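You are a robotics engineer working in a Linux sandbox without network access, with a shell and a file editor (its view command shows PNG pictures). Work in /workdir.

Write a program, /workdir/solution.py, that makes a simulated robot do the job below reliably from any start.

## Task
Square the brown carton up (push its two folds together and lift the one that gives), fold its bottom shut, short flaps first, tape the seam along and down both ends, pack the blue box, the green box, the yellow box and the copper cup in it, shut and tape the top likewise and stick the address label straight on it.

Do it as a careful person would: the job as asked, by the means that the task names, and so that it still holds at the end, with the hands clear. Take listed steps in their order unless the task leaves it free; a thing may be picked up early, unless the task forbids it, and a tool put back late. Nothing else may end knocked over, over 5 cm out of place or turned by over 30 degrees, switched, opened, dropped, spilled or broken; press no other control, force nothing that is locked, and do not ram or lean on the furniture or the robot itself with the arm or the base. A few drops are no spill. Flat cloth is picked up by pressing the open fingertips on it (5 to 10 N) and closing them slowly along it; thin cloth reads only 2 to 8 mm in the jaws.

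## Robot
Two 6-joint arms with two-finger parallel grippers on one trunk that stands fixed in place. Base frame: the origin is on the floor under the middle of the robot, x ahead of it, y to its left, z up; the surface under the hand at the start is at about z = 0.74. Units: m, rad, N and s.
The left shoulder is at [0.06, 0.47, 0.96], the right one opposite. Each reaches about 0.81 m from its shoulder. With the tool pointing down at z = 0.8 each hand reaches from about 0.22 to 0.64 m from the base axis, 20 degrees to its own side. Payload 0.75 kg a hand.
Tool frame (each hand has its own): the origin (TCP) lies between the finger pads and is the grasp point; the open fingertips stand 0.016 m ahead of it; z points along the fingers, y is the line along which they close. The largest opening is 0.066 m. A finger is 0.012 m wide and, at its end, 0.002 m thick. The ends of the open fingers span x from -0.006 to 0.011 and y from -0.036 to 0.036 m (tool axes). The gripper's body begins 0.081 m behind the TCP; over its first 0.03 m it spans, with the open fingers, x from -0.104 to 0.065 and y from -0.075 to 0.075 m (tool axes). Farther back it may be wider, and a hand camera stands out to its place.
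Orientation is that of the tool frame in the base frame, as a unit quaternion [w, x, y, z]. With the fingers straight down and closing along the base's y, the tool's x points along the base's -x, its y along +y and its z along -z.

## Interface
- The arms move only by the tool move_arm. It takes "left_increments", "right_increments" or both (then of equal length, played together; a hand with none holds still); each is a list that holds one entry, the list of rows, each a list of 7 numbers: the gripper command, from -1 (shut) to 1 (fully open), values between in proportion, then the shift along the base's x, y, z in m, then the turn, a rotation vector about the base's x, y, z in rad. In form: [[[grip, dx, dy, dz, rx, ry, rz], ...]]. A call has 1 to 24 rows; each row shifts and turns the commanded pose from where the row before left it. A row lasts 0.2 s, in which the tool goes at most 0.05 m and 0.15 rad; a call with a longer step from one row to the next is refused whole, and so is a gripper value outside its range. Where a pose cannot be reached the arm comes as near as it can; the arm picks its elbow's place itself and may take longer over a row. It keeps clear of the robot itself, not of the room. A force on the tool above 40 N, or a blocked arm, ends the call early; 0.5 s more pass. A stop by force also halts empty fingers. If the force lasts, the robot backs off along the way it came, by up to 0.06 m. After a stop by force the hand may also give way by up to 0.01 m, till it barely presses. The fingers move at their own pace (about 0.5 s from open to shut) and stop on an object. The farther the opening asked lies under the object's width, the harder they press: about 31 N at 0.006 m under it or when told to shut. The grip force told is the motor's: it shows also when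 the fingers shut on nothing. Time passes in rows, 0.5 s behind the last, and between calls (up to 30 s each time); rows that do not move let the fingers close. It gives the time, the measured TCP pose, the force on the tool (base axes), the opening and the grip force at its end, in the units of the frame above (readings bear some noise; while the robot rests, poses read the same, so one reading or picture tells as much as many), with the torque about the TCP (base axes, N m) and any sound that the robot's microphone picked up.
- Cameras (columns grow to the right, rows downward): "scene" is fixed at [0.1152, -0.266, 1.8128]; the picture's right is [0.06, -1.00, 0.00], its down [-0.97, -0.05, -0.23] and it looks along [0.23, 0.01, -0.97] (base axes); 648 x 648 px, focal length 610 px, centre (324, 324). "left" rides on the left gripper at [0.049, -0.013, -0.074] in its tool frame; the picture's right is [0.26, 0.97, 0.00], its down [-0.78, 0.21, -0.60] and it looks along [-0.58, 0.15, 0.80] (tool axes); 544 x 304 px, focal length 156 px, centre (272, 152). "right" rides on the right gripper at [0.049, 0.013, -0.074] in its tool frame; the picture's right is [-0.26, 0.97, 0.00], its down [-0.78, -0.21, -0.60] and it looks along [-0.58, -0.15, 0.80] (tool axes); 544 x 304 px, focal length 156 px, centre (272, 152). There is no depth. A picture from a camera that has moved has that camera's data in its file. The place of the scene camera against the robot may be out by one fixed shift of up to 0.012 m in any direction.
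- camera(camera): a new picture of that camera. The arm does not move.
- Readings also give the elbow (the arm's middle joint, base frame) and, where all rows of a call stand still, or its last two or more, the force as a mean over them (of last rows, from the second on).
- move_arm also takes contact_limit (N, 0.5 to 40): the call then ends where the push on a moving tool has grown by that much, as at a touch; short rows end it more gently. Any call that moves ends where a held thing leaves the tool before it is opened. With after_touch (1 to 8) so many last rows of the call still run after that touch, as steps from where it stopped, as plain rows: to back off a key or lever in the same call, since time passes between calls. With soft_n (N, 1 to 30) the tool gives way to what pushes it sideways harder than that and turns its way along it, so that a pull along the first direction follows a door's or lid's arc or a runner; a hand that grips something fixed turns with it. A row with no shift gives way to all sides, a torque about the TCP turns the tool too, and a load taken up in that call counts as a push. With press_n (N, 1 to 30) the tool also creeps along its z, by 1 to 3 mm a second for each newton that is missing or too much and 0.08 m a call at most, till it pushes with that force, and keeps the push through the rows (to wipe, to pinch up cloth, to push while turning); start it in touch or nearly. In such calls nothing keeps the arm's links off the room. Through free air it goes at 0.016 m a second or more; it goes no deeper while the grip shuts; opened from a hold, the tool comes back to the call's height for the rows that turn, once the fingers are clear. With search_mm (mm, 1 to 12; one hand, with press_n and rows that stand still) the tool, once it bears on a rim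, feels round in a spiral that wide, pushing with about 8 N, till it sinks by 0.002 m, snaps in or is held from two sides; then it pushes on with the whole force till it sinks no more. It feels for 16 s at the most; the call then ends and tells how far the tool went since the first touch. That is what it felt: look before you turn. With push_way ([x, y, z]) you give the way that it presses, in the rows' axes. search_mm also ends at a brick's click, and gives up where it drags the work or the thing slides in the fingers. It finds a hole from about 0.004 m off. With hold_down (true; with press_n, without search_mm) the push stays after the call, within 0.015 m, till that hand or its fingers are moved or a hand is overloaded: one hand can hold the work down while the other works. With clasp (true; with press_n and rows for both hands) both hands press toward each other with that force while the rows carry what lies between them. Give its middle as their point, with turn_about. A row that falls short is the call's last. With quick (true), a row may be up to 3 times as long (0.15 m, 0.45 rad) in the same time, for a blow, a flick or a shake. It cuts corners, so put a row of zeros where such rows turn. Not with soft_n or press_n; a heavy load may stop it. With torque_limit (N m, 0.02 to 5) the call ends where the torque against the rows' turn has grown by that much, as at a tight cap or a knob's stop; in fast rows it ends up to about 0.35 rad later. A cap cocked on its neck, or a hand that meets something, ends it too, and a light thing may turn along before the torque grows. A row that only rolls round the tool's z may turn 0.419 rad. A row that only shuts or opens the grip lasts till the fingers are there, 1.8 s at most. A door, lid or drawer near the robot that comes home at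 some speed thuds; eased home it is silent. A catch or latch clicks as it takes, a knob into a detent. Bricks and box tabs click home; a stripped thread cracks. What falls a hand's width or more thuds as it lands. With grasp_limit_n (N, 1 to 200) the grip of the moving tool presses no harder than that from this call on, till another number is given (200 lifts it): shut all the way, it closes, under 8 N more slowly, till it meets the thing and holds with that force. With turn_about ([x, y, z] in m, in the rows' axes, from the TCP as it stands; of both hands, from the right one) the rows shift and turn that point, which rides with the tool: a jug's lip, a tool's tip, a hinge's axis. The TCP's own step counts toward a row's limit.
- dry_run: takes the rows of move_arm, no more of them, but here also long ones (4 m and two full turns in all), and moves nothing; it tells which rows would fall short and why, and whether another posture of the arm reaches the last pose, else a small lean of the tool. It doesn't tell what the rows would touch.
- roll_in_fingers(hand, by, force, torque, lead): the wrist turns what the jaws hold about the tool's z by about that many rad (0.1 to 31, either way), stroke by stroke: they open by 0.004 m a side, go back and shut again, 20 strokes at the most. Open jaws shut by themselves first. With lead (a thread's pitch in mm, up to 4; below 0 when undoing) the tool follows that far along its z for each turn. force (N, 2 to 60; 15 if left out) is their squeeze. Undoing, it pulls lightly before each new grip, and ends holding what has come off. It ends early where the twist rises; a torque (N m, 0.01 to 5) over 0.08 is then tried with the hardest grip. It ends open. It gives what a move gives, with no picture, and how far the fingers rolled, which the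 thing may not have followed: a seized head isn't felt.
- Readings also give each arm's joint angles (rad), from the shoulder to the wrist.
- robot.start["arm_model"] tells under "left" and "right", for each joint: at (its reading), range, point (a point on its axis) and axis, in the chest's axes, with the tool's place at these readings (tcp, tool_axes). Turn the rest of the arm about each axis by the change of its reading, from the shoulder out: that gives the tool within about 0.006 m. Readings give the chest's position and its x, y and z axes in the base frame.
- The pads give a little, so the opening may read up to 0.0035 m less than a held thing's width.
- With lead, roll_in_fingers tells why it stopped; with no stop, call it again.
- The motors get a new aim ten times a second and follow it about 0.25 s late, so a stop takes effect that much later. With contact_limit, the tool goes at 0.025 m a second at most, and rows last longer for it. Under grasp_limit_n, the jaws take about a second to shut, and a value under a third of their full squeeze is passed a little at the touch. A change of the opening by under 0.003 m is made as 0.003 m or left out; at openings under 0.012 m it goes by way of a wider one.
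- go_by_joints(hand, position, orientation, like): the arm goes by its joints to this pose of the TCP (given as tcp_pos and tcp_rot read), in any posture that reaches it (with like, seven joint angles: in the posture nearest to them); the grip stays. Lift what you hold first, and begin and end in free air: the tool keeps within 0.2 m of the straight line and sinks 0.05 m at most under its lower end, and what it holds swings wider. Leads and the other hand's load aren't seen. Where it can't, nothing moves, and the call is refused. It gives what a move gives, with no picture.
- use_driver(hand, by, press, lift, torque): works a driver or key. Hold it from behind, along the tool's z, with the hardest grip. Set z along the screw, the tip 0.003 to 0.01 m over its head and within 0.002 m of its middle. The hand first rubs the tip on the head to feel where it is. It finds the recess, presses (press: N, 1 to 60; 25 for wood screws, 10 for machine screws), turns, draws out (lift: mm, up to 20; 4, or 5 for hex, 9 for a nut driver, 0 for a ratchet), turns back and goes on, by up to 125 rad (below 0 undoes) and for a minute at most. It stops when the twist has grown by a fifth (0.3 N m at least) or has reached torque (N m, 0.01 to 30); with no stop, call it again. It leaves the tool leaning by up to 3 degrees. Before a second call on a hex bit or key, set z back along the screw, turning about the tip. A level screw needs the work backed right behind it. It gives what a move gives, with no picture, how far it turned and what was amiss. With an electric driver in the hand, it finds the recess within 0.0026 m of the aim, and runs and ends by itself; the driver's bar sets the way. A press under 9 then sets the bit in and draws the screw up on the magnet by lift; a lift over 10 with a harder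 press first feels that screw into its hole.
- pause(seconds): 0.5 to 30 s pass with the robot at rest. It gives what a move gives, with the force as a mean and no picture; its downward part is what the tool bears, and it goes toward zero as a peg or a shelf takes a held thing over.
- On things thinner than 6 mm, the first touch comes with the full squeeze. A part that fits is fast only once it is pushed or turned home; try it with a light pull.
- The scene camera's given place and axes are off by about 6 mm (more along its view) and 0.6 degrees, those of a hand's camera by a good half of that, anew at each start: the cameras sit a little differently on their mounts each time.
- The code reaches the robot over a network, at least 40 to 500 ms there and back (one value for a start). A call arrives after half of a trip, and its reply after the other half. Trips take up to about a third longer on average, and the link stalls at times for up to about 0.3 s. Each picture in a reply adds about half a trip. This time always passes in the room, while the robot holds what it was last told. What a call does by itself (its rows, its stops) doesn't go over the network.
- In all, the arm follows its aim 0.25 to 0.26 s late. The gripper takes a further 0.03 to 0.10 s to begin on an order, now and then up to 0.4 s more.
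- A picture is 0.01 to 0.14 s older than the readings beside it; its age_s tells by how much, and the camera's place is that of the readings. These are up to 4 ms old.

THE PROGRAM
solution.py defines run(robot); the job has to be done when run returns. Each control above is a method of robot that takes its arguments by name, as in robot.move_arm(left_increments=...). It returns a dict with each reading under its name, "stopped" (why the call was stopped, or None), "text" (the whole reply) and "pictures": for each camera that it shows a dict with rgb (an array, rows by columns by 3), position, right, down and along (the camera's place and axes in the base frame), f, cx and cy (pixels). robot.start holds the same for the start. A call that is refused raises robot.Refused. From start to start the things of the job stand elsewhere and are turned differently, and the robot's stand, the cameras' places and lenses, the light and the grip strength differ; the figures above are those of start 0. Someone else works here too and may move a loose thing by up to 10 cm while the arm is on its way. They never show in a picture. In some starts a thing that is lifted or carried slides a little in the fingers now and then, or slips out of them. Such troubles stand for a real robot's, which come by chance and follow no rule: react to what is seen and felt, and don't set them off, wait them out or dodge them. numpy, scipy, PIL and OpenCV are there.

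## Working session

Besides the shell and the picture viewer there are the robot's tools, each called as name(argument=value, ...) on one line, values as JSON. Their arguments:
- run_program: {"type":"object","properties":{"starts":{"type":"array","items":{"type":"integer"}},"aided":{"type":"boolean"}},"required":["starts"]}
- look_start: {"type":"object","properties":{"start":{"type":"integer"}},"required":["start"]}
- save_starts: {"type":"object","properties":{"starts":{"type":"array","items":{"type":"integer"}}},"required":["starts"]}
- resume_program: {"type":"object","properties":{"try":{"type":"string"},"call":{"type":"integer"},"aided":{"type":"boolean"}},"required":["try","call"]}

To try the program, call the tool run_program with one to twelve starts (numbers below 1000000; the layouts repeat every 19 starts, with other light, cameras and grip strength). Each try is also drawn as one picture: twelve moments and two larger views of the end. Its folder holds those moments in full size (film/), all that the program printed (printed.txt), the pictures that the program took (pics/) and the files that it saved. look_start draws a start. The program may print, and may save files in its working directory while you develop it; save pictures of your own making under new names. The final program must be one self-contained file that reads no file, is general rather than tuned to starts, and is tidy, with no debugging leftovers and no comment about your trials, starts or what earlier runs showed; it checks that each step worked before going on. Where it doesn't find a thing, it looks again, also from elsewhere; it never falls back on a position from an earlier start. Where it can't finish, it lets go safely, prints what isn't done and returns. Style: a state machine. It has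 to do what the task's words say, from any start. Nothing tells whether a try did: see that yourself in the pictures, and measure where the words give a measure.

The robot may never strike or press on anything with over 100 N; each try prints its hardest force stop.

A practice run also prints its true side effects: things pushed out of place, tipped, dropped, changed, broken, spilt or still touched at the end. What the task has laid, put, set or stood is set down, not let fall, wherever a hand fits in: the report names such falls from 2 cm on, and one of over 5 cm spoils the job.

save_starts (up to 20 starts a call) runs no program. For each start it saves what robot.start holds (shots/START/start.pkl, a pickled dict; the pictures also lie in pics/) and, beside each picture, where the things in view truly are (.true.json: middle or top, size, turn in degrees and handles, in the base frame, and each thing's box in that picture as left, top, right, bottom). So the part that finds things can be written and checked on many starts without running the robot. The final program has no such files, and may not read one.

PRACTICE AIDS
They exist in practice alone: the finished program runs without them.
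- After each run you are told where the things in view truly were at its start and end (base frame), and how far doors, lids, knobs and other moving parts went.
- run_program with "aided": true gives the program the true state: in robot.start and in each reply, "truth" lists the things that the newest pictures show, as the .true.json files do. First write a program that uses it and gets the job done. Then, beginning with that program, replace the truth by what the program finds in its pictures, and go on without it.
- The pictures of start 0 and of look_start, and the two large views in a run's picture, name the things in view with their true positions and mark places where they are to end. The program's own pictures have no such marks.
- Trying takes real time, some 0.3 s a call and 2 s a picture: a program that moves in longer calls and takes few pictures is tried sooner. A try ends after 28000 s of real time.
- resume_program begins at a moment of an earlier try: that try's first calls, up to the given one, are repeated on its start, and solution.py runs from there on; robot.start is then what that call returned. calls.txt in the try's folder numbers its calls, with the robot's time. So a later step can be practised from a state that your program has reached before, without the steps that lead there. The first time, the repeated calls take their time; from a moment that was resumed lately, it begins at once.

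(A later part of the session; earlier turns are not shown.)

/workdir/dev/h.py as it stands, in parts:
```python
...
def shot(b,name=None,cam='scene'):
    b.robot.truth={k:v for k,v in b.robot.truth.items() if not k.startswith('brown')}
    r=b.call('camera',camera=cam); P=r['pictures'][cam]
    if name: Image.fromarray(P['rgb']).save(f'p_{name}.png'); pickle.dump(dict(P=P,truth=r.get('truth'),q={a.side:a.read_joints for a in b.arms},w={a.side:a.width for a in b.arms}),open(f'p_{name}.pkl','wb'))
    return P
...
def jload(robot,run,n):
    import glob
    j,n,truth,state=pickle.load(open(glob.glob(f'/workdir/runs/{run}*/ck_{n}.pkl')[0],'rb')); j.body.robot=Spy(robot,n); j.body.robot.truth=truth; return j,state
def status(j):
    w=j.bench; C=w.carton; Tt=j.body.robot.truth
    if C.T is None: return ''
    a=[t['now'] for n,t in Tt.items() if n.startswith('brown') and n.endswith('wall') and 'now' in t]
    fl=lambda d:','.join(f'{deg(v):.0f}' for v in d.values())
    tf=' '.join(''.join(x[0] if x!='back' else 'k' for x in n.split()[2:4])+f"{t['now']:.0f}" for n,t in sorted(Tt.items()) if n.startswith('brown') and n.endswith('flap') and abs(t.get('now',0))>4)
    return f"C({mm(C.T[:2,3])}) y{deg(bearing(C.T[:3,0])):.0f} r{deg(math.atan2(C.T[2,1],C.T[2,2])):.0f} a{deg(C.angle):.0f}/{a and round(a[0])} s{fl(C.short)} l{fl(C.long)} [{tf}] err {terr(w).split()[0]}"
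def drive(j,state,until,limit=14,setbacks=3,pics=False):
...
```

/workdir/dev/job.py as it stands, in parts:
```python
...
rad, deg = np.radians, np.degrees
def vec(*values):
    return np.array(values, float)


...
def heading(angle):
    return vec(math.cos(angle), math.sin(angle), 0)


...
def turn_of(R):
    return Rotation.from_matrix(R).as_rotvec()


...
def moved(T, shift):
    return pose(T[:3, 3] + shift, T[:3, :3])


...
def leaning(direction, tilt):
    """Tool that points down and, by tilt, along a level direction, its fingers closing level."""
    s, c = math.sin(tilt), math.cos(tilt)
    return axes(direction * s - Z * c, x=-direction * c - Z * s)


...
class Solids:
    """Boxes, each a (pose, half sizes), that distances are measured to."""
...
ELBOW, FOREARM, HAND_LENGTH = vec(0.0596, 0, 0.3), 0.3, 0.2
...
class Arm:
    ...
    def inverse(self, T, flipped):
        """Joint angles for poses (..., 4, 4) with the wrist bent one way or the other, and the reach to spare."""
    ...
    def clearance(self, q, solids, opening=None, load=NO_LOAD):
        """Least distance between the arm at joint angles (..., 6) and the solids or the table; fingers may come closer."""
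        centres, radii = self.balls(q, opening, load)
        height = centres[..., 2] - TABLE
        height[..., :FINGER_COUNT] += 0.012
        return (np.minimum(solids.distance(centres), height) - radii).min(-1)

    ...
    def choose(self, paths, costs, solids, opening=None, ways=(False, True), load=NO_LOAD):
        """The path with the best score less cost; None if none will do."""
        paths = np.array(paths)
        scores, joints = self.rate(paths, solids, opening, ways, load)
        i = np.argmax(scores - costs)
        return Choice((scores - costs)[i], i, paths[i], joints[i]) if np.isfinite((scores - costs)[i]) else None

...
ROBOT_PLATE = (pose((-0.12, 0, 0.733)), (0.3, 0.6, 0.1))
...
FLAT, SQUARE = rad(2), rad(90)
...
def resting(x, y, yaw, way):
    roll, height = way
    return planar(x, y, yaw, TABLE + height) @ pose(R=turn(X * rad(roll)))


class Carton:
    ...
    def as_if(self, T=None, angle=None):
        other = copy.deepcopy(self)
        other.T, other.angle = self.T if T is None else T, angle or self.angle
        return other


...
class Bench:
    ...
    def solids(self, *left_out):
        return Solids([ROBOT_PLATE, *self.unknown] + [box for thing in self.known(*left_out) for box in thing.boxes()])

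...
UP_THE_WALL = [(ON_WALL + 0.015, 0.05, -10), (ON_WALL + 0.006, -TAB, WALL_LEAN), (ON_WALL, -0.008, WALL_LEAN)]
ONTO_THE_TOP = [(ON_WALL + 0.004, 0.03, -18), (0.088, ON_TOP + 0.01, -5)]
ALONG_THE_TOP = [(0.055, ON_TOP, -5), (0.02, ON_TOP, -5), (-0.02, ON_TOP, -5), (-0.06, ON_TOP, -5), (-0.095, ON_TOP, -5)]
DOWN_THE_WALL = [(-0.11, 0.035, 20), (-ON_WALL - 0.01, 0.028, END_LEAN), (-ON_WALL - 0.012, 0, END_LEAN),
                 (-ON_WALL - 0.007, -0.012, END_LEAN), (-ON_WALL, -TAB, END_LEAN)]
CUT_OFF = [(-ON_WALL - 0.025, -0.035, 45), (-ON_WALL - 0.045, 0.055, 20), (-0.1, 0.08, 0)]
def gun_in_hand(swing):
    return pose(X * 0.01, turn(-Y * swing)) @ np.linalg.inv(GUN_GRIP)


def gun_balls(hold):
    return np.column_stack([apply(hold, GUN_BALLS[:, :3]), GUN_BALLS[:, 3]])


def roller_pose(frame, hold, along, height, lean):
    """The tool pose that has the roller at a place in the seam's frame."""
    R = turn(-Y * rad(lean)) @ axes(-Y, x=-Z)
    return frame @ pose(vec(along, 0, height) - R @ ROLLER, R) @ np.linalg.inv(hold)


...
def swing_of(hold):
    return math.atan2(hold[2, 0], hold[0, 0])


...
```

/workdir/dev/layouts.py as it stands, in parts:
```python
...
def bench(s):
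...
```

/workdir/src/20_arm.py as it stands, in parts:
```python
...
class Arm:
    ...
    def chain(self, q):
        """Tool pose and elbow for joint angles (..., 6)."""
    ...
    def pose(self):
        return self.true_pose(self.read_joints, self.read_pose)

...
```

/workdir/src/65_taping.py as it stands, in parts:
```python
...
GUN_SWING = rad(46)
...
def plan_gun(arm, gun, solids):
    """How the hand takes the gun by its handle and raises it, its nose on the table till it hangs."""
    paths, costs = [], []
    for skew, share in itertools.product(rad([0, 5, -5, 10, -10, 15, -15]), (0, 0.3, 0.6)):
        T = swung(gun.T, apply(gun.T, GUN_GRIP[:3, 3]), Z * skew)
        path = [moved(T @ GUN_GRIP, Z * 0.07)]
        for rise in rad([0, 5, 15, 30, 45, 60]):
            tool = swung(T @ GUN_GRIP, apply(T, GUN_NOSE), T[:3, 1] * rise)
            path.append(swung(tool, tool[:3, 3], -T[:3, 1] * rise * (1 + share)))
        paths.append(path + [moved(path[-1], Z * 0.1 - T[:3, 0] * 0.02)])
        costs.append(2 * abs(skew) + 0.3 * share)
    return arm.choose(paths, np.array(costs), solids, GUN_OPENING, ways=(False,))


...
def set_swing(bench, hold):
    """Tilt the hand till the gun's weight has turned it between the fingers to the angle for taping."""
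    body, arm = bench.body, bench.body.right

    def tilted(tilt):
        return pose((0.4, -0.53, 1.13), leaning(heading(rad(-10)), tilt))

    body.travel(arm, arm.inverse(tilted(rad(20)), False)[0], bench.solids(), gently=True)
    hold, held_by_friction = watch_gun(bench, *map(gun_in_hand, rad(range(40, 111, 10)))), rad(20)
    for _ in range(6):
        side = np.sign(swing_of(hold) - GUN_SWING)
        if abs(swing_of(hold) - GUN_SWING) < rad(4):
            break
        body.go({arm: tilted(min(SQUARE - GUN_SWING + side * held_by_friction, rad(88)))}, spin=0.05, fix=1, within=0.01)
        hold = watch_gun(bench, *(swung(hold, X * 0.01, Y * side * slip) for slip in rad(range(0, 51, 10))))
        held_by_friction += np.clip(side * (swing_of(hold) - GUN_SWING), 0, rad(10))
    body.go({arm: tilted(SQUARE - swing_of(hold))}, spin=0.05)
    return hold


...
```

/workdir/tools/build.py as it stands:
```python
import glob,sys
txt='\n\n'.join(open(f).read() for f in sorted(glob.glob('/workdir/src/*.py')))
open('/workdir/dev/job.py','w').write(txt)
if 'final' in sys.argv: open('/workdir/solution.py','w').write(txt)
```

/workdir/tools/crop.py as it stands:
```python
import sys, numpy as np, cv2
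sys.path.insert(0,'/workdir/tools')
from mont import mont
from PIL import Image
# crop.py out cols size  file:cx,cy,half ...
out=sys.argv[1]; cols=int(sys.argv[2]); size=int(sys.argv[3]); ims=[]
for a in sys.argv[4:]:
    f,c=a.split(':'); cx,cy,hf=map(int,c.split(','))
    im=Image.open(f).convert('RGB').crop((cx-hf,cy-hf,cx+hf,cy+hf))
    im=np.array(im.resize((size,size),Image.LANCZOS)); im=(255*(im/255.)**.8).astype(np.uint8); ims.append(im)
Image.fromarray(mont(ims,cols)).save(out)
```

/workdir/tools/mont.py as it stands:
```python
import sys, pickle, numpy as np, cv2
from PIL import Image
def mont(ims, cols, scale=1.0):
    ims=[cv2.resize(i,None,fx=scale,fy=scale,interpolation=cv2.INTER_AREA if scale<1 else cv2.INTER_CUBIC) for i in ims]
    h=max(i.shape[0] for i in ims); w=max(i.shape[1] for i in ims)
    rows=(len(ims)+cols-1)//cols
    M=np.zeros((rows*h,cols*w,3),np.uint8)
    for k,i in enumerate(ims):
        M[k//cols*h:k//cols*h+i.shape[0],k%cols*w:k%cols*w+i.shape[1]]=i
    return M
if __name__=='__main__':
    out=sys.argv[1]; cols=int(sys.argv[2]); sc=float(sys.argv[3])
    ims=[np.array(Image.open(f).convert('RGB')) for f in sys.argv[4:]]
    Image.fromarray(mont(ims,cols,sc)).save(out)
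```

```bash
cd /workdir; cat src/55_items.py src/58_squaring.py src/70_packing.py; cat dev/v.py; cat solution.py | head -30
```

```text
# ---------------------------------------------------------------- picking and placing


def azimuths(item):
    return rad(np.arange(0, 360, 20)) if item.round else (0, math.pi)


def any_grips(item):
    """Tool poses in the item's frame that take it by its middle, and their costs."""
    grips, costs = [], []
    for azimuth, tilt, roll, flip in itertools.product(azimuths(item), rad([0, 15, 30, 45, 55]),
                                                       rad([0] if item.round else [0, -10, 10]), (0, math.pi)):
        way = heading(azimuth)
        height = max(item.half[2] - 0.02, 0.008 + 0.007 * math.sin(tilt) + 0.03 * abs(roll) - item.half[2])
        grips.append(tips_at(way * 0.008 * math.sin(tilt) + Z * height, turn(way * roll) @ leaning(way, tilt) @ turn(Z * flip)))
        costs.append(0.3 * tilt + 2 * abs(roll))
    return np.array(grips), np.array(costs)


def open_for(item):
    return min(2 * item.half[1] + 0.024, FULL_OPENING)


def descents(down):
    """For each tool pose, the path that comes down to it."""
    above = down.copy()
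    above[:, :3, 3] += Z * 0.05 - down[:, :3, 2] * 0.02
    return np.stack([above, down], 1)


def load_balls(item, grip):
    """The item as balls in the frame of the tool that holds it."""
    radius = np.linalg.norm(item.half[1:])
    centres = np.linspace(-1, 1, 3)[:, None] * X * max(item.half[0] - radius / 2, 0)
    return np.column_stack([apply(np.linalg.inv(grip), centres), np.full(3, radius)])


def check_hold(arm, item):
    if abs(arm.width - 2 * item.half[1]) > 0.008:
        raise Setback(f"the {item.name} is not between the fingers")


def take(bench, arm, item, grip):
    """Go over the item, look at it once more, grip it and lift it."""
    body, solids, thought = bench.body, bench.solids(item), item.T[:3, 3]
    bench.park(body.other(arm))
    choice = arm.choose(descents(item.T @ grip[None]), 0, solids, open_for(item))
    if choice is None:
        raise Setback(f"the {item.name} is out of reach")
    body.reach(arm, choice, open_for(item), solids + item.boxes())
    if not bench.locate(item, bench.look(arm)) or np.linalg.norm(item.T[:3, 3] - thought) > 0.012:
        raise Setback(f"the {item.name} is not where it was")
    down = item.T @ grip
    body.go({arm: moved(down, Z * 0.026 - down[:3, 2] * 0.005)}, fix=2, within=0.0015)
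    body.go({arm: down}, pace=0.01, fix=2, within=0.0015)
    body.grip(arm, 0)
    check_hold(arm, item)
    body.go({arm: moved(down, Z * 0.06)}, pace=0.015, fix=1, within=0.005)
    check_hold(arm, item)
    arm.load = load_balls(item, grip)


def set_down(body, arm, item, down):
    """Lower the held item to the tool pose down and open the fingers."""
    check_hold(arm, item)
    body.move({arm: moved(down, Z * 0.006)}, pace=0.01, fix=2, within=0.0015)
    body.move({arm: down}, pace=0.003, fix=1, within=0.0015)
    arm.load = NO_LOAD
    body.grip(arm, min(2 * item.half[1] + 0.012, FULL_OPENING))


def free_places(bench, item, near, zone=()):
    """Poses for the item with room all round it, the nearest to a point first."""
    spots = GRID[::6, ::6].reshape(-1, 3)
    spots = spots[(spots[:, 0] > bench.near_edge + 0.06) & (spots[:, 0] < 0.56) & (np.abs(spots[:, 1] - 0.1) < 0.26)]
    solids = bench.solids(item) + zone
    spots = spots[solids.distance(spots + Z * 0.01) > item.half[1] + 0.028]
    for x, y, _ in sorted(spots, key=lambda spot: np.linalg.norm(flat(spot - near))):
        for yaw in rad([0, 60, 120, 30, 90, 150] if not item.round else [0, 90]):
            T = item.at(x, y, yaw)
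            if solids.gap([(T, item.half)]) > 0.028:
                yield T
                yield T @ pose(R=turn(Z * math.pi))


def plan_transfer(bench, item, goals):
    """The arm, the grip and the way down with which the item gets to the first of the goals that it can."""
    solids, (grips, costs) = bench.solids(item), any_grips(item)
    worth = {arm: arm.rate(descents(item.T @ grips), solids, open_for(item))[0] - costs for arm in bench.body.arms}
    for goal in itertools.islice(goals, 400):
        for arm, scores in worth.items():
            able = np.flatnonzero(np.isfinite(scores) & (scores > scores.max() - 0.3))
            choice = len(able) and arm.choose(descents(goal @ grips[able]), scores.max() - scores[able], solids, open_for(item))
            if choice and choice.score > 0.5:
                return arm, grips[able[choice.index]], choice
    return None


def transfer(bench, item, goals):
    """Carry the item to one of the goals, or else to where both arms can get at it."""
    body = bench.body
    plan = plan_transfer(bench, item, goals) or plan_transfer(bench, item, free_places(bench, item, vec(0.36, 0.04, 0)))
    if plan is None:
        raise Setback(f"there is no way to move the {item.name}")
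    arm, grip, choice = plan
    take(bench, arm, item, grip)
    body.travel(arm, choice.joints[0], bench.solids(item))
    item.T = choice.poses[1] @ np.linalg.inv(grip)
    set_down(body, arm, item, choice.poses[1])
    body.go({arm: choice.poses[0]}, fix=1, within=0.005)


def clear_one(bench, zone):
    """Move an item that lies in the zone out of it; False if there is none."""
    for item in sorted(bench.items, key=lambda item: -item.T[1, 3]):
        if Solids(zone).gap(item.boxes()) < 0.014:
            transfer(bench, item, free_places(bench, item, item.T[:3, 3], zone))
            return True
    return False
# ---------------------------------------------------------------- squaring

FENCE_GAP, FENCE_UNTIL, OVERBENT = 0.005, 85, 135
LIFT_ANGLES = (2, 6, 10, 14, 18, 24, 32, 42, 54, 66, 76, 85, 95, 105, 115, 125, 135)


def table_frame(carton):
    """For the carton on its front wall: the frame on the table under the left fold, with x towards the right fold."""
    return planar(*apply(carton.T, X * -INNER_LENGTH / 2)[:2], bearing(carton.T[:3, 0]))


def lifter_pose(frame, angle, flip, overdrive=0.0):
    """The open right hand with one fingertip against the right fold, at an angle (degrees) of the walls.
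    As they rise the hand comes upright, so that the other fingertip bears on top."""
    R = leaning(-X, rad(np.interp(angle, (40, 85), (30, 5)))) @ turn(Z * flip * math.pi / 2)
    fold = vec(INNER_LENGTH + INNER_WIDTH * math.cos(rad(angle)), 0, CARD + INNER_WIDTH * math.sin(rad(angle)))
    tip = fold + vec(np.interp(angle, (2, 90), (0, CARD)) - overdrive, 0, np.interp(angle, (2, 60), (-0.0005, -0.003)))
    return frame @ tips_at(tip + R[:, 1] * np.sign(R[2, 1]) * FULL_OPENING / 2, R)


def plan_fence(arm, carton, solids):
    """How the shut left hand stands on the table as a stop for the left fold: first with the edge of its fingertips
    as high as the crease, so that a push opens the fold, then leaning back out of the wall's way."""
    frame, paths, costs = table_frame(carton), [], []
    risen = Solids(carton.as_if(angle=rad(FENCE_UNTIL)).boxes())
    for skew, tilt in itertools.product(rad([0, -15, 15, -30, 30, -45, 45]), rad([45, 52, 58])):
        first, last = (frame @ tips_at(X * -FENCE_GAP + Z * 0.01 * math.sin(lean) - R @ X * -0.0055, R)
                       for lean in (rad(20), tilt) for R in [leaning(heading(skew), lean)])
        if arm.hand_gap(last, risen, 0) > 0.008:
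            paths.append([moved(first, Z * 0.05), first, last, moved(last, Z * 0.06 - last[:3, 2] * 0.015 - frame[:3, 0] * 0.05)])
            costs.append(0.4 * abs(skew) + 0.3 * tilt)
    return arm.choose(paths, np.array(costs), solids, 0)


def plan_lifter(arm, carton, solids):
    frame, start = table_frame(carton), deg(carton.angle)
    paths = []
    for flip in (1, -1):
        behind = lifter_pose(frame, start, flip, -0.01)
        paths.append([moved(behind, Z * 0.06), behind] + [lifter_pose(frame, angle, flip) for angle in LIFT_ANGLES if angle > start])
    return arm.choose(paths, 0, solids, FULL_OPENING)


def plan_squaring(bench, carton):
    """The fence (None when the walls stand high enough without) and the lifter; None if there is no room for them."""
    solids, needs_fence = bench.solids(bench.carton, *bench.items), carton.angle < rad(62)
    if solids.gap(carton.as_if(angle=rad(OVERBENT)).boxes()) < 0.008:
        return None
    lifter = plan_lifter(bench.body.right, carton, solids)
    fence = lifter and needs_fence and plan_fence(bench.body.left, carton, solids)
    if lifter and lifter.score > 0.45 and (not needs_fence or fence and fence.score > 0.2):
        return fence or None, lifter
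    return None


def slide_path(carton, goal):
    return [carton.T, *between(carton.T, goal, steps(carton.T, goal, 0.03, 0.15))]


def plan_slide(arm, carton, goal, solids):
    """How open fingertips, pressed on the middle of the carton's upper side, draw it to the goal."""
    middle = (carton.wall(True, 1) @ pose(vec(0.07 * math.cos(carton.angle), CARD / 2, 0) * vec(-1, 1, 1)))[:3, 3]
    paths, costs = [], []
    for azimuth, tilt in itertools.product(rad(np.arange(0, 360, 30)), rad([0, 20])):
        grip = np.linalg.inv(carton.T) @ tips_at(apply(carton.T, middle), leaning(heading(azimuth), tilt))
        path = [T @ grip for T in slide_path(carton, goal)]
        paths.append([moved(path[0], Z * 0.05), *path, moved(path[-1], Z * 0.05)])
        costs.append(0.3 * tilt)
    return arm.choose(paths, np.array(costs), solids, FULL_OPENING)


def squaring_place(bench):
    """The nearest pose of the carton in which it can be squared, and the plan for that."""
    carton, solids = bench.carton, bench.solids(bench.carton, *bench.items)
    places = [resting(x, y, yaw, ON_FRONT) for x, y, yaw in itertools.product(
        np.arange(max(0.335, bench.near_edge + 0.1), 0.5, 0.02), np.arange(-0.24, 0.02, 0.02), rad(np.arange(-110, -69, 10)))]
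    here = corners(carton.boxes())
    places.sort(key=lambda T: np.abs(apply(T @ np.linalg.inv(carton.T), here) - here).mean())
    for T in [carton.T] + places:
        margin = [X * 0] if T is carton.T else [X * 0, Y * 0.012, Y * -0.012]
        plans = (plan_squaring(bench, carton.as_if(moved(T, shift))) for shift in margin)
        plan = next(plans)
        if plan and all(plans) and (T is carton.T or clear_path(carton, slide_path(carton, T), solids) > 0.004):
            return T, plan
    raise Setback("there is no room to square the carton")


def slide(bench, goal):
    body, arm, solids = bench.body, bench.body.right, bench.solids(bench.carton)
    choice = plan_slide(arm, bench.carton, goal, solids)
    if choice is None:
        raise Setback("the carton cannot be drawn to its place")
    body.reach(arm, choice, FULL_OPENING, bench.solids())
    body.go({arm: moved(choice.poses[1], Z * 0.003)}, pace=0.01, fix=2, within=0.0015)
    body.press(arm, -Z, 9, choice.poses[2:-1], pace=0.008)
    for _ in range(2):
        body.press(arm, -Z, 9, [choice.poses[-2]], wait=1, pace=0.008)
    bench.carton.T = goal
    body.go({arm: moved(arm.aim, Z * 0.05)}, fix=1, within=0.005)


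def raise_walls(bench, fence, lifter, hold):
    """Push the folds together, lift the right one and bend the walls past square for hold seconds."""
    body, carton = bench.body, bench.carton
    left, right = body.arms
    frame, flip, start = table_frame(carton), (1, -1)[lifter.index], deg(carton.angle)
    along = frame[:3, 0]
    if fence:
        body.reach(left, fence, 0, bench.solids())
        body.go({left: moved(fence.poses[1], Z * 0.004)}, pace=0.01, fix=2)
        body.go({left: moved(fence.poses[1], Z * -0.003)}, pace=0.003, fix=1, loose=Z)
        frame = moved(frame, -along * FENCE_GAP)
    body.reach(right, lifter, FULL_OPENING, bench.solids())
    body.go({right: moved(lifter.poses[1], Z * 0.004)}, pace=0.01, fix=2)
    for overdrive in (-0.012, -0.005, 0.002):
        body.go({right: lifter_pose(frame, start, flip, overdrive)}, pace=0.003, fix=2, within=0.0007, loose=along)
    for angle in [start] + [angle for angle in LIFT_ANGLES if start < angle <= FENCE_UNTIL]:
        overdrive = np.interp(angle, (2, 16, 24, 42), (0.01, 0.014, 0.012, 0.004))
        goals = {right: lifter_pose(frame, angle, flip, overdrive)}
        if fence and angle > 30:
            goals[left] = moved(between(*fence.poses[1:3], 30)[min(int(angle) - 30, 29)], Z * -0.003)
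        body.go(goals, pace=0.008, fix=1, within=0.002, loose=along)
    carton.T, carton.angle = moved(carton.T, flat(frame[:3, 3] - table_frame(carton)[:3, 3])), max(carton.angle, rad(FENCE_UNTIL))
    body.shift({right: Z * -0.005}, pace=0.003)
    if fence:
        body.go({left: fence.poses[3]})
        bench.park(left)
    arc = [angle for angle in LIFT_ANGLES if angle > deg(carton.angle)]
    for angle in arc:
        body.go({right: moved(lifter_pose(frame, angle, flip), Z * -0.005)}, pace=0.01, fix=1, within=0.002, loose=Z)
    body.call("pause", seconds=hold)
    for angle in arc[-2::-1] + [FENCE_UNTIL]:
        body.go({right: moved(lifter_pose(frame, angle, flip, -0.004), Z * 0.004)}, pace=0.012, fix=1, within=0.003)
    body.go({right: moved(right.aim, Z * 0.05 + along * 0.02)}, fix=1, within=0.005)
# ---------------------------------------------------------------- packing

FLOOR = TABLE + 0.0068
# The hand fits into the carton only leaning, and with its fingertips no lower than this over the floor.
PACKING_TILT, PACKING_HEIGHT, PACKING_ACROSS = rad(23), 0.037, 0.038
# Places along the carton: where an item goes down, how far it sweeps the one before it aside, and where it stays.
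SLOTS = {"green box": (-0.03, -0.034, -0.034), "yellow box": (0.034, -0.04, 0.034),
         "blue box": (-0.018, 0.04, 0.036), "copper cup": (-0.022, -0.022, -0.022)}


def packing_grips(item):
    """Tool poses in the item's frame. A box is held by one end, so that the other can reach down to the floor."""
    point, pitch = vec(0, 0, item.half[2] - 0.009), 0.0
    if not item.round:
        point = vec(item.half[0] * 0.62, 0, item.half[2] - 0.012)
        along, up = point[[0, 2]] + item.half[[0, 2]]
        pitch = math.asin(PACKING_HEIGHT / math.hypot(along, up)) - math.atan2(up, along)
    return np.array([planar(0, 0, azimuth, 0) @ tips_at(point, leaning(X, PACKING_TILT - pitch)) for azimuth in azimuths(item)])


def packing_frame(carton):
    """Frame on the carton's floor with x along the seam and y away from the right arm."""
    yaw = wrap(bearing(carton.T[:3, 0]) + rad(30), math.pi) - rad(30)
    return planar(*carton.T[:2, 3], yaw, FLOOR)


def plan_packing(arm, item, carton, solids):
    """How the item, held in a packing grip, is lowered into the carton, makes room there and comes to its place."""
    frame, (enter, sweep, rest) = packing_frame(carton), SLOTS[item.name]

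    def tool(along, height):
        skew = np.clip(abs(along) - 0.022, 0, 0.018) * np.sign(along) * rad(16) / 0.018
        point = vec(along, PACKING_ACROSS - 0.25 * max(height - 0.06, 0), PACKING_HEIGHT + height)
        return frame @ tips_at(point, leaning(heading(math.pi / 2 - skew), PACKING_TILT))

    path = [tool(enter / 3, 0.165), tool(enter / 3, 0.045), tool(enter, 0.038), tool(enter, 0.005),
            tool(sweep, 0.005), tool(rest, 0.004), tool(rest, 0), tool(rest / 2, 0.045), tool(0, 0.165)]
    return arm.choose(np.array([path]), np.zeros(1), solids)
from job import *
import pickle,time,sys
from PIL import Image
sys.path.insert(0,'/workdir/tools'); from mont import mont
np.set_printoptions(precision=2,suppress=True,linewidth=200)
def mm(v): return ','.join(f'{x*1000:.1f}' for x in np.ravel(v))
def draw(view,things,scale=2,reach=3,others=()):
    im=cv2.resize((view.rgb*200).clip(0,255).astype(np.uint8),None,fx=scale,fy=scale,interpolation=cv2.INTER_CUBIC)
    for t in things:
        oth=[p for o in (*things,*others) if o is not t for p in o.parts()]
        for u in view.outline(t.parts(),oth)[2]: cv2.circle(im,tuple(np.int32((u+.5)*scale)),1,(255,0,255),-1)
        for u in view.edges(t.parts(),oth,reach).pixels: cv2.circle(im,tuple(np.int32((u+.5)*scale)),1,(0,255,0),-1)
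    return im
def views_of(D):
    arms={s:Arm(s) for s in SIDES}; cams={'scene':Camera(),**{s:Camera(arms[s]) for s in SIDES}}; V=[]
    for d in D:
        for s,a in arms.items(): a.read_joints=d['q'][s]; a.read_pose=d['T'][s]; a.opening=d['w'][s]
        V.append(View(cams[d['cam']],d['P'],[ROBOT_PLATE]+[b for s,a in arms.items() if s!=d['cam'] for b in a.boxes()]))
    return arms,cams,V
def terr(t,Tt):
    n={'carton':'brown carton','tape gun':'red tape gun'}.get(t.name,t.name)
    if n not in Tt: return '-'
    off=90 if 'feeder' in n else 0
    return f"{t.name[:4]}({mm(t.T[:2,3]-Tt[n]['centre'][:2])};{deg(wrap(bearing(t.T[:3,0])-rad(Tt[n]['yaw']+off),math.pi)):.1f})"
def true_things(Tt):
    c=Tt['brown carton']; P={n:vec(*t['centre']) for n,t in Tt.items() if 'centre' in t}
    y0=rad(c['yaw']); C=Carton(angle=FLAT); C.T=resting(*c["centre"][:2],y0,ON_FRONT)
    nm={'brown carton':C.wall(True,-1),'brown carton back wall':C.wall(True,1),'brown carton left wall':C.wall(False,-1),'brown carton right wall':C.wall(False,1)}
    for w,l,s in(('front',1,-1),('back',1,1),('left',0,-1),('right',0,1)):
        for e,en in((BOTTOM,'bottom'),(TOP,'top')): nm[f'brown carton {w} {en} flap']=C.flap(bool(l),e,s)@pose(Z*FLAP/2)
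    A=np.array([(C.T@T)[:3,3] for n,T in nm.items() if n in P]); B=np.array([P[n] for n in nm if n in P])
    a,b=A-A.mean(0),B-B.mean(0); th=math.atan2(np.cross(a,b)[:,2].sum(),(a*b)[:,:2].sum())
    C.T=moved(swung(C.T,A.mean(0),Z*th),flat(B.mean(0)-A.mean(0))); C.res=apply(np.linalg.inv(C.T),B)-np.array([T[:3,3] for n,T in nm.items() if n in P])
    items=make_items()
    for i in items: i.T=i.at(*Tt[i.name]['centre'][:2],rad(Tt[i.name]['yaw']))
    F=Feeder(); t=Tt['label feeder']; F.T=F.at(*t['centre'][:2],rad(t['yaw']-90))
    G=Gun(); t=Tt['red tape gun']; G.T=G.at(*t['centre'][:2],rad(t['yaw']))
    return C,items,F,G
def mm(v): return ','.join(f'{x*1000:.0f}' for x in np.ravel(v))
def why(arm,path,solids,opening=None,load=NO_LOAD,fl=False):
    q,sp=arm.inverse(np.array(path),fl); q=np.unwrap(q,axis=0); g=arm.clearance(q,solids,opening,load)
    print(' spare',mm(sp),'\n gap',mm(g)); [print(f' q{i+1}',','.join(f'{v:.0f}' for v in deg(q[:,i]))) for i in(3,4,5)]
def off(run,n):
    import glob,pickle
    return pickle.load(open(glob.glob(f'/workdir/runs/{run}*/ck_{n}.pkl')[0],'rb'))[0]
import sys; sys.path.insert(0,'/workdir/dev'); from h import *
def run(robot):
    j,s=jload(robot,'086',362); j.bench.gun.home=None
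    drive(j,s,['fetch_gun'],limit=9,setbacks=1,pics=True); shot(j.body,'e'); log(status(j))
```

```bash
cd /workdir; python3 tools/build.py; cat > solution.py <<'E'
import sys; sys.path.insert(0,'/workdir/dev'); from h import *
def run(robot):
    j,s=jload(robot,'088',505)
    wg=J.watch_gun
    def watch(bench,*g):
        h=wg(bench,*g); a=bench.body.right; t=bench.body.robot.truth.get('red tape gun')
        T=a.pose@h
        log('   gun',bench.body.robot.n,'swing %.0f'%deg(swing_of(h)),'hold',mm(h[:3,3]),'rv',ff(deg(turn_of(h[:3,:3]@gun_in_hand(swing_of(h))[:3,:3].T))),'nom',mm(gun_in_hand(swing_of(h))[:3,3]),'err',mm(T[:3,3]-t['centre']) if t else None,'w',mm([a.width]))
        return h
    J.watch_gun=watch
    drive(j,s,['tape'],limit=9,setbacks=1); shot(j.body,'e'); shot(j.body,'r','right'); log(status(j))
E
```

```text
(no output)
```

resume_program(try="088_start0", call=505, aided=true)

```text
start 0: the program ran to its end; ended at 619 s after 29 calls; force stops 0; side effects: spares carton back bottom is still touched; spares carton front bottom is still touched; spares tape gun is still touched; picture: runs/089_start0/film.png
truly, at the start (base frame, m): brown carton middle [0.371, -0.263, 0.742], turned -81.0 degrees; blue box middle [0.393, 0.156, 0.756], turned 113.0 degrees; brown carton inside top [0.327, -0.271, 0.818], turned -81.0 degrees; green box middle [0.287, -0.033, 0.754], turned 15.0 degrees; yellow box middle [0.393, -0.022, 0.752], turned 109.0 degrees; copper cup middle [0.239, 0.062, 0.761], turned 165.0 degrees; address label middle [0.525, 0.078, 0.815], turned -94.0 degrees; brown carton back wall middle [0.395, -0.411, 0.751], turned to 178.0 degrees (shut 90.0, open 0.0); brown carton back bottom flap middle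 [0.308, -0.426, 0.751], turned to 0.0 degrees (shut 90.0, open 0.0); brown carton back top flap middle [0.483, -0.396, 0.751], turned to 0.0 degrees (shut 90.0, open 0.0); red tape gun middle [0.397, -0.602, 0.769], turned 6.0 degrees; brown carton front bottom flap middle [0.283, -0.278, 0.742], turned to 0.0 degrees (shut 90.0, open 0.0); label feeder middle [0.551, 0.076, 0.777], turned -94.0 degrees; brown carton front top flap middle [0.458, -0.249, 0.742], turned to 0.0 degrees (shut 90.0, open 0.0); brown carton left wall middle [0.365, -0.229, 0.748], turned to 2.0 degrees (shut 90.0, open 0.0); brown carton left bottom flap middle [0.281, -0.243, 0.748], turned to 0.0 degrees (shut 90.0, open 0.0)
truly, at the end (base frame, m): brown carton middle [0.286, -0.251, 0.866], turned -33.0 degrees; blue box middle [0.393, 0.156, 0.756], turned 113.0 degrees; brown carton inside top [0.327, -0.186, 0.911], turned -33.0 degrees; green box middle [0.317, 0.132, 0.754], turned 120.0 degrees; yellow box middle [0.413, 0.034, 0.752], turned 90.0 degrees; copper cup middle [0.239, 0.062, 0.761], turned 165.0 degrees; address label middle [0.525, 0.078, 0.815], turned -94.0 degrees; brown carton left bottom flap middle [0.264, -0.144, 0.913], turned to 90.0 degrees (shut 90.0, open 0.0); brown carton back bottom flap middle [0.345, -0.152, 0.917], turned to 90.3 degrees (shut 90.0, open 0.0); brown carton left wall middle [0.232, -0.124, 0.866], turned to 91.7 degrees (shut 90.0, open 0.0); brown carton front bottom flap middle [0.306, -0.219, 0.916], turned to 90.3 degrees (shut 90.0, open 0.0); brown carton back wall middle [0.366, -0.119, 0.866], turned to 88.3 degrees (shut 90.0, open 0.0); red tape gun middle [0.461, -0.565, 1.046], turned -10.0 degrees; brown carton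 right bottom flap middle [0.387, -0.226, 0.913], turned to 90.0 degrees (shut 90.0, open 0.0); brown carton left top flap middle [0.232, -0.124, 0.781], turned to 0.0 degrees (shut 90.0, open 0.0); brown carton right wall middle [0.42, -0.246, 0.866], turned to 91.7 degrees (shut 90.0, open 0.0)
truly, parts that move: brown carton back wall turns from 90 (shut) to 0 (open) degrees: 178 at the start, 86.9 to 178 on the way, 88.3 at the end; brown carton back bottom flap turns from 90 (shut) to 0 (open) degrees: 0 at the start, -6.3 to 90.3 on the way, 90.3 at the end; brown carton back top flap turns from 90 (shut) to 0 (open) degrees: 0 at the start, -3.3 to 1.6 on the way, -3.3 at the end; brown carton front bottom flap turns from 90 (shut) to 0 (open) degrees: 0 at the start, -1.2 to 90.3 on the way, 90.3 at the end; brown carton front top flap turns from 90 (shut) to 0 (open) degrees: 0 at the start, 0 to 0 on the way, 0 at the end; brown carton left wall turns from 90 (shut) to 0 (open) degrees: 2 at the start, 2 to 93.1 on the way, 91.7 at the end; brown carton left bottom flap turns from 90 (shut) to 0 (open) degrees: 0 at the start, 0 to 151.9 on the way, 90 at the end; brown carton right bottom flap turns from 90 (shut) to 0 (open) degrees: -0 at the start, -0 to 150.5 on the way, 90 at the end
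```

```bash
cd /workdir; cd $(ls -d runs/*|tail -1); pwd; cat log.txt
```

```text
/workdir/runs/089_start0
505 fetch_gun
   gun 522 swing 58 hold 58,-16,78 rv 1,0,2 nom 59,-16,78 err -4,1,1 w 22
   gun 525 swing 56 hold 59,-16,79 rv -0,0,1 nom 61,-16,76 err -5,3,-0 w 22
   gun 528 swing 59 hold 58,-17,84 rv 1,0,2 nom 58,-16,79 err 0,1,-3 w 22
   gun 530 swing 57 hold 59,-16,80 rv 0,0,2 nom 60,-16,78 err -4,3,-2 w 22
  ! 531 move_arm  ["right hand out of reach, approached as far as the arm can: row 3 (row 3: the arm can't take that pose from this posture; short by 0.007 m and 0.017 rad)"]
  SETBACK 531 a move was stopped ['fetch_gun', 'set_swing', 'go']
532 END fetch_gun cart(1,27;-5) labe(-0,4;0) gree(-1,2;0) yell(-1,4;-0) blue(-1,5;0) copp(-2,3;24) leaf(-0,1;0)
C(334,-163) y-38 r0 a88/92 s90,90,0,0 l90,90,-1,2 [kb90 fb90 lb90 rb90] err cart(1,27;-5)
```

```bash
cd /workdir; cat > /tmp/t20.py <<'E'
import sys; sys.path.insert(0,'/workdir/dev'); from v import *
import job as J
j=off('088',505); w=j.bench; b=j.body; C=w.carton; a=b.right
for tilt in (20,44,64,88):
    R=leaning(heading(rad(-10)),rad(tilt)); T=pose(vec(0.33,-0.52,1.3)+R[:,2]*.2,R); q,sp=a.inverse(T,False); print(tilt,deg(q),a.clearance(q,w.solids(w.gun),0.02,gun_balls(gun_in_hand(rad(60)))))
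S=w.solids(C,*w.items)
for way in (BOTTOM_UP,UPRIGHT):
  for sw in (40,46,52,58,64):
    J.GUN_SWING=rad(sw); hold=gun_in_hand(rad(sw)); ok=[]
    for x,y,yaw in itertools.product(np.arange(.32,.48,.02),np.arange(-.28,-.09,.02),range(-58,-25,4)):
        c=C.as_if(resting(x,y,rad(yaw),way)); path=[roller_pose(c.seam_frame,hold,*p) for p in UP_THE_WALL + ONTO_THE_TOP + ALONG_THE_TOP + DOWN_THE_WALL + CUT_OFF]
        ch=a.choose([path],0,Solids([ROBOT_PLATE]),0.02,ways=(False,),load=gun_balls(hold))
        if ch and ch.score>.45: ok.append((x,y,yaw))
    ok=np.array(ok); print(way,sw,len(ok),ok.min(0) if len(ok) else '',ok.max(0) if len(ok) else '')
E
python3 /tmp/t20.py
```

```text
20 [-11.57 -15.65  98.15   0.7   77.32  -1.58] 0.12108394141620706
44 [-11.57 -15.65  98.15   1.5   53.33  -1.92] 0.09993427655528216
64 [-11.57 -15.65  98.15   2.69  33.34  -2.8 ] 0.0333093078332159
88 [-11.57 -15.65  98.15   9.65   9.44  -9.42] 0.11193362520791382
(0, 0.1265) 40 277 [  0.32  -0.28 -58.  ] [  0.46  -0.1  -26.  ]
(0, 0.1265) 46 196 [  0.32  -0.28 -58.  ] [  0.46  -0.1  -26.  ]
(0, 0.1265) 52 103 [  0.32  -0.28 -58.  ] [  0.44  -0.14 -30.  ]
(0, 0.1265) 58 40 [  0.32  -0.28 -54.  ] [  0.4   -0.18 -34.  ]
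(0, 0.1265) 64 6 [  0.32  -0.28 -50.  ] [  0.36  -0.24 -42.  ]
(180, 0.052) 40 141 [  0.32  -0.28 -58.  ] [  0.46  -0.1  -34.  ]
(180, 0.052) 46 179 [  0.32  -0.28 -58.  ] [  0.46  -0.1  -34.  ]
(180, 0.052) 52 133 [  0.32  -0.28 -58.  ] [  0.46  -0.1  -34.  ]
(180, 0.052) 58 73 [  0.32  -0.28 -58.  ] [  0.46  -0.16 -38.  ]
(180, 0.052) 64 29 [  0.34  -0.28 -54.  ] [  0.42  -0.2  -42.  ]
```

```bash
cd /workdir; python3 - <<'E'
import re
p='src/65_taping.py'; s=open(p).read()
s=s.replace("for rise in rad([0, 5, 15, 30, 45, 60]):","for rise in rad([0, 5, 15, 30, 44]):")
s=s.replace("(0, 0.3, 0.6)):","(0, 0.2, 0.4, 0.7)):")
s=s.replace("""        return pose((0.4, -0.53, 1.13), leaning(heading(rad(-10)), tilt))
""","""        R = leaning(heading(rad(-22)), tilt)
        return pose(vec(0.29, -0.56, 1.33) + R[:, 2] * HAND_LENGTH, R)
""")
s=s.replace("min(SQUARE - GUN_SWING + side * held_by_friction, rad(88))","min(SQUARE - GUN_SWING + side * held_by_friction, rad(86))")
s=s.replace("moved(path[-1], Z * 0.1 - T[:3, 0] * 0.02)","moved(path[-1], Z * 0.13 - T[:3, 0] * 0.02)")
open(p,'w').write(s)
E
python3 tools/build.py; sed -i "s/\['tape'\]/['return_gun']/" solution.py
```

```text
(no output)
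```

resume_program(try="088_start0", call=505, aided=true)

```text
start 0: the program ran to its end; ended at 691 s after 57 calls; force stops 0; side effects: spares carton back bottom is still touched; spares tape gun is still touched; picture: runs/090_start0/film.png
truly, at the start (base frame, m): brown carton middle [0.371, -0.263, 0.742], turned -81.0 degrees; blue box middle [0.393, 0.156, 0.756], turned 113.0 degrees; brown carton inside top [0.327, -0.271, 0.818], turned -81.0 degrees; green box middle [0.287, -0.033, 0.754], turned 15.0 degrees; yellow box middle [0.393, -0.022, 0.752], turned 109.0 degrees; copper cup middle [0.239, 0.062, 0.761], turned 165.0 degrees; address label middle [0.525, 0.078, 0.815], turned -94.0 degrees; brown carton back wall middle [0.395, -0.411, 0.751], turned to 178.0 degrees (shut 90.0, open 0.0); brown carton back bottom flap middle [0.308, -0.426, 0.751], turned to 0.0 degrees (shut 90.0, open 0.0); brown carton back top flap middle [0.483, -0.396, 0.751], turned to 0.0 degrees (shut 90.0, open 0.0); red tape gun middle [0.397, -0.602, 0.769], turned 6.0 degrees; brown carton front bottom flap middle [0.283, -0.278, 0.742], turned to 0.0 degrees (shut 90.0, open 0.0); label feeder middle [0.551, 0.076, 0.777], turned -94.0 degrees; brown carton front top flap middle [0.458, -0.249, 0.742], turned to 0.0 degrees (shut 90.0, open 0.0); brown carton left wall middle [0.365, -0.229, 0.748], turned to 2.0 degrees (shut 90.0, open 0.0); brown carton left bottom flap middle [0.281, -0.243, 0.748], turned to 0.0 degrees (shut 90.0, open 0.0)
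truly, at the end (base frame, m): brown carton middle [0.287, -0.244, 0.866], turned -34.0 degrees; blue box middle [0.393, 0.156, 0.756], turned 113.0 degrees; brown carton inside top [0.33, -0.18, 0.911], turned -34.0 degrees; green box middle [0.317, 0.132, 0.754], turned 120.0 degrees; yellow box middle [0.413, 0.034, 0.752], turned 90.0 degrees; copper cup middle [0.239, 0.062, 0.761], turned 165.0 degrees; address label middle [0.525, 0.078, 0.815], turned -94.0 degrees; brown carton back bottom flap middle [0.347, -0.145, 0.917], turned to 90.3 degrees (shut 90.0, open 0.0); brown carton left bottom flap middle [0.267, -0.137, 0.913], turned to 90.1 degrees (shut 90.0, open 0.0); brown carton back wall middle [0.368, -0.114, 0.866], turned to 88.1 degrees (shut 90.0, open 0.0); brown carton front bottom flap middle [0.308, -0.212, 0.917], turned to 90.3 degrees (shut 90.0, open 0.0); brown carton left wall middle [0.235, -0.117, 0.866], turned to 91.9 degrees (shut 90.0, open 0.0); red tape gun middle [0.111, -0.051, 1.031], turned -35.0 degrees; brown carton right bottom flap middle [0.388, -0.221, 0.913], turned to 90.1 degrees (shut 90.0, open 0.0); brown carton right wall middle [0.42, -0.241, 0.866], turned to 91.9 degrees (shut 90.0, open 0.0); brown carton front top flap middle [0.287, -0.244, 0.778], turned to 0.8 degrees (shut 90.0, open 0.0)
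truly, parts that move: brown carton back wall turns from 90 (shut) to 0 (open) degrees: 178 at the start, 88.1 to 178 on the way, 88.1 at the end; brown carton back bottom flap turns from 90 (shut) to 0 (open) degrees: 0 at the start, 0 to 90.3 on the way, 90.3 at the end; brown carton back top flap turns from 90 (shut) to 0 (open) degrees: 0 at the start, 0 to 0 on the way, 0 at the end; brown carton front bottom flap turns from 90 (shut) to 0 (open) degrees: 0 at the start, 0 to 90.3 on the way, 90.3 at the end; brown carton front top flap turns from 90 (shut) to 0 (open) degrees: 0 at the start, 0 to 7.7 on the way, 0.8 at the end; brown carton left wall turns from 90 (shut) to 0 (open) degrees: 2 at the start, 2 to 91.9 on the way, 91.9 at the end; brown carton left bottom flap turns from 90 (shut) to 0 (open) degrees: 0 at the start, 0 to 90.2 on the way, 90.1 at the end; brown carton right bottom flap turns from 90 (shut) to 0 (open) degrees: 90 at the start, 90 to 90.3 on the way, 90.1 at the end
```

```bash
cd /workdir; cd $(ls -d runs/*|tail -1); pwd; cat log.txt
```

```text
/workdir/runs/090_start0
505 fetch_gun
   gun 521 swing 57 hold 59,-16,77 rv 1,0,2 nom 60,-16,78 err -3,1,2 w 22
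   gun 524 swing 57 hold 59,-16,79 rv -0,0,2 nom 61,-16,77 err -5,3,-0 w 22
   gun 527 swing 58 hold 59,-17,83 rv 0,0,2 nom 58,-16,78 err -3,1,-3 w 22
   gun 529 swing 59 hold 59,-16,80 rv 0,0,1 nom 58,-16,79 err -4,2,-1 w 22
   gun 531 swing 42 hold 74,-15,62 rv -1,-0,0 nom 78,-16,62 err -8,5,-1 w 22
532 tape
   gun 535 swing 46 hold 73,-16,66 rv -1,0,-1 nom 74,-16,66 err -3,1,-2 w 22
    538 ['heard: rip, rip']
    540 ['heard: snap']
   gun 541 swing 48 hold 70,-21,70 rv 2,0,-3 nom 72,-16,68 err -4,2,-0 w 22
    544 ['heard: rip, rip, rip']
    545 ['heard: rip']
    546 ['heard: rip']
   gun 552 swing 49 hold 72,-13,72 rv -2,-0,-0 nom 71,-16,69 err -3,3,-2 w 22
    553 ['heard: rip']
    554 ['heard: rip, rip']
    555 ['heard: rip, rip']
  ! 559 move_arm  ["right hand out of reach, approached as far as the arm can: row 13 (row 13: the arm would meet the robot's body; short by 0.005 m and 0.017 rad)"]
  SETBACK 559 a move was stopped ['tape', 'run_tape', 'go']
560 END tape cart(-4,-4;1) labe(-0,4;0) gree(-1,2;0) yell(-1,4;-0) blue(-1,5;0) copp(-2,3;24) leaf(-0,1;0)
C(325,-184) y-33 r0 a92/88 s90,90,0,0 l90,90,-1,2 [kb90 fb90 lb90 rb90] err cart(-4,-4;1)
```

```bash
cd /workdir; cd runs/090_start0; python3 - <<'E'
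import sys; sys.path.insert(0,'/workdir/dev'); from v import *
j=off('090',560); a=j.body.right; print(mm(a.pose[:3,3]),a.pose[:3,:3].T,deg(a.joints)); T,e=a.chain(a.joints); print(mm(e),mm(T[:3,3]-.2*T[:3,2]))
E
python3 /workdir/tools/crop.py /workdir/view/a.png 2 640 p_e.png:324,324,324 p_e.png:280,400,110; ls; ls film | head -30
```

```text
30,14,1045 [[ 0.1  -0.97 -0.2 ]
 [-0.25  0.17 -0.95]
 [ 0.96  0.15 -0.23]] [116.34  33.17  73.14 -72.12 102.75  32.29]
-34,-274,1175 -162,-16,1091
calls.txt
ck_505.pkl
ck_532.pkl
ck_560.pkl
film
film.png
log.txt
p_e.pkl
p_e.png
p_r.pkl
p_r.png
p_sb559.pkl
p_sb559.png
pics
printed.txt
solution.py
00_576s.png
01_608s.png
02_608s.png
03_622s.png
04_622s.png
05_656s.png
06_656s.png
07_690s.png
08_690s.png
09_690s.png
10_690s.png
11_691s.png
```

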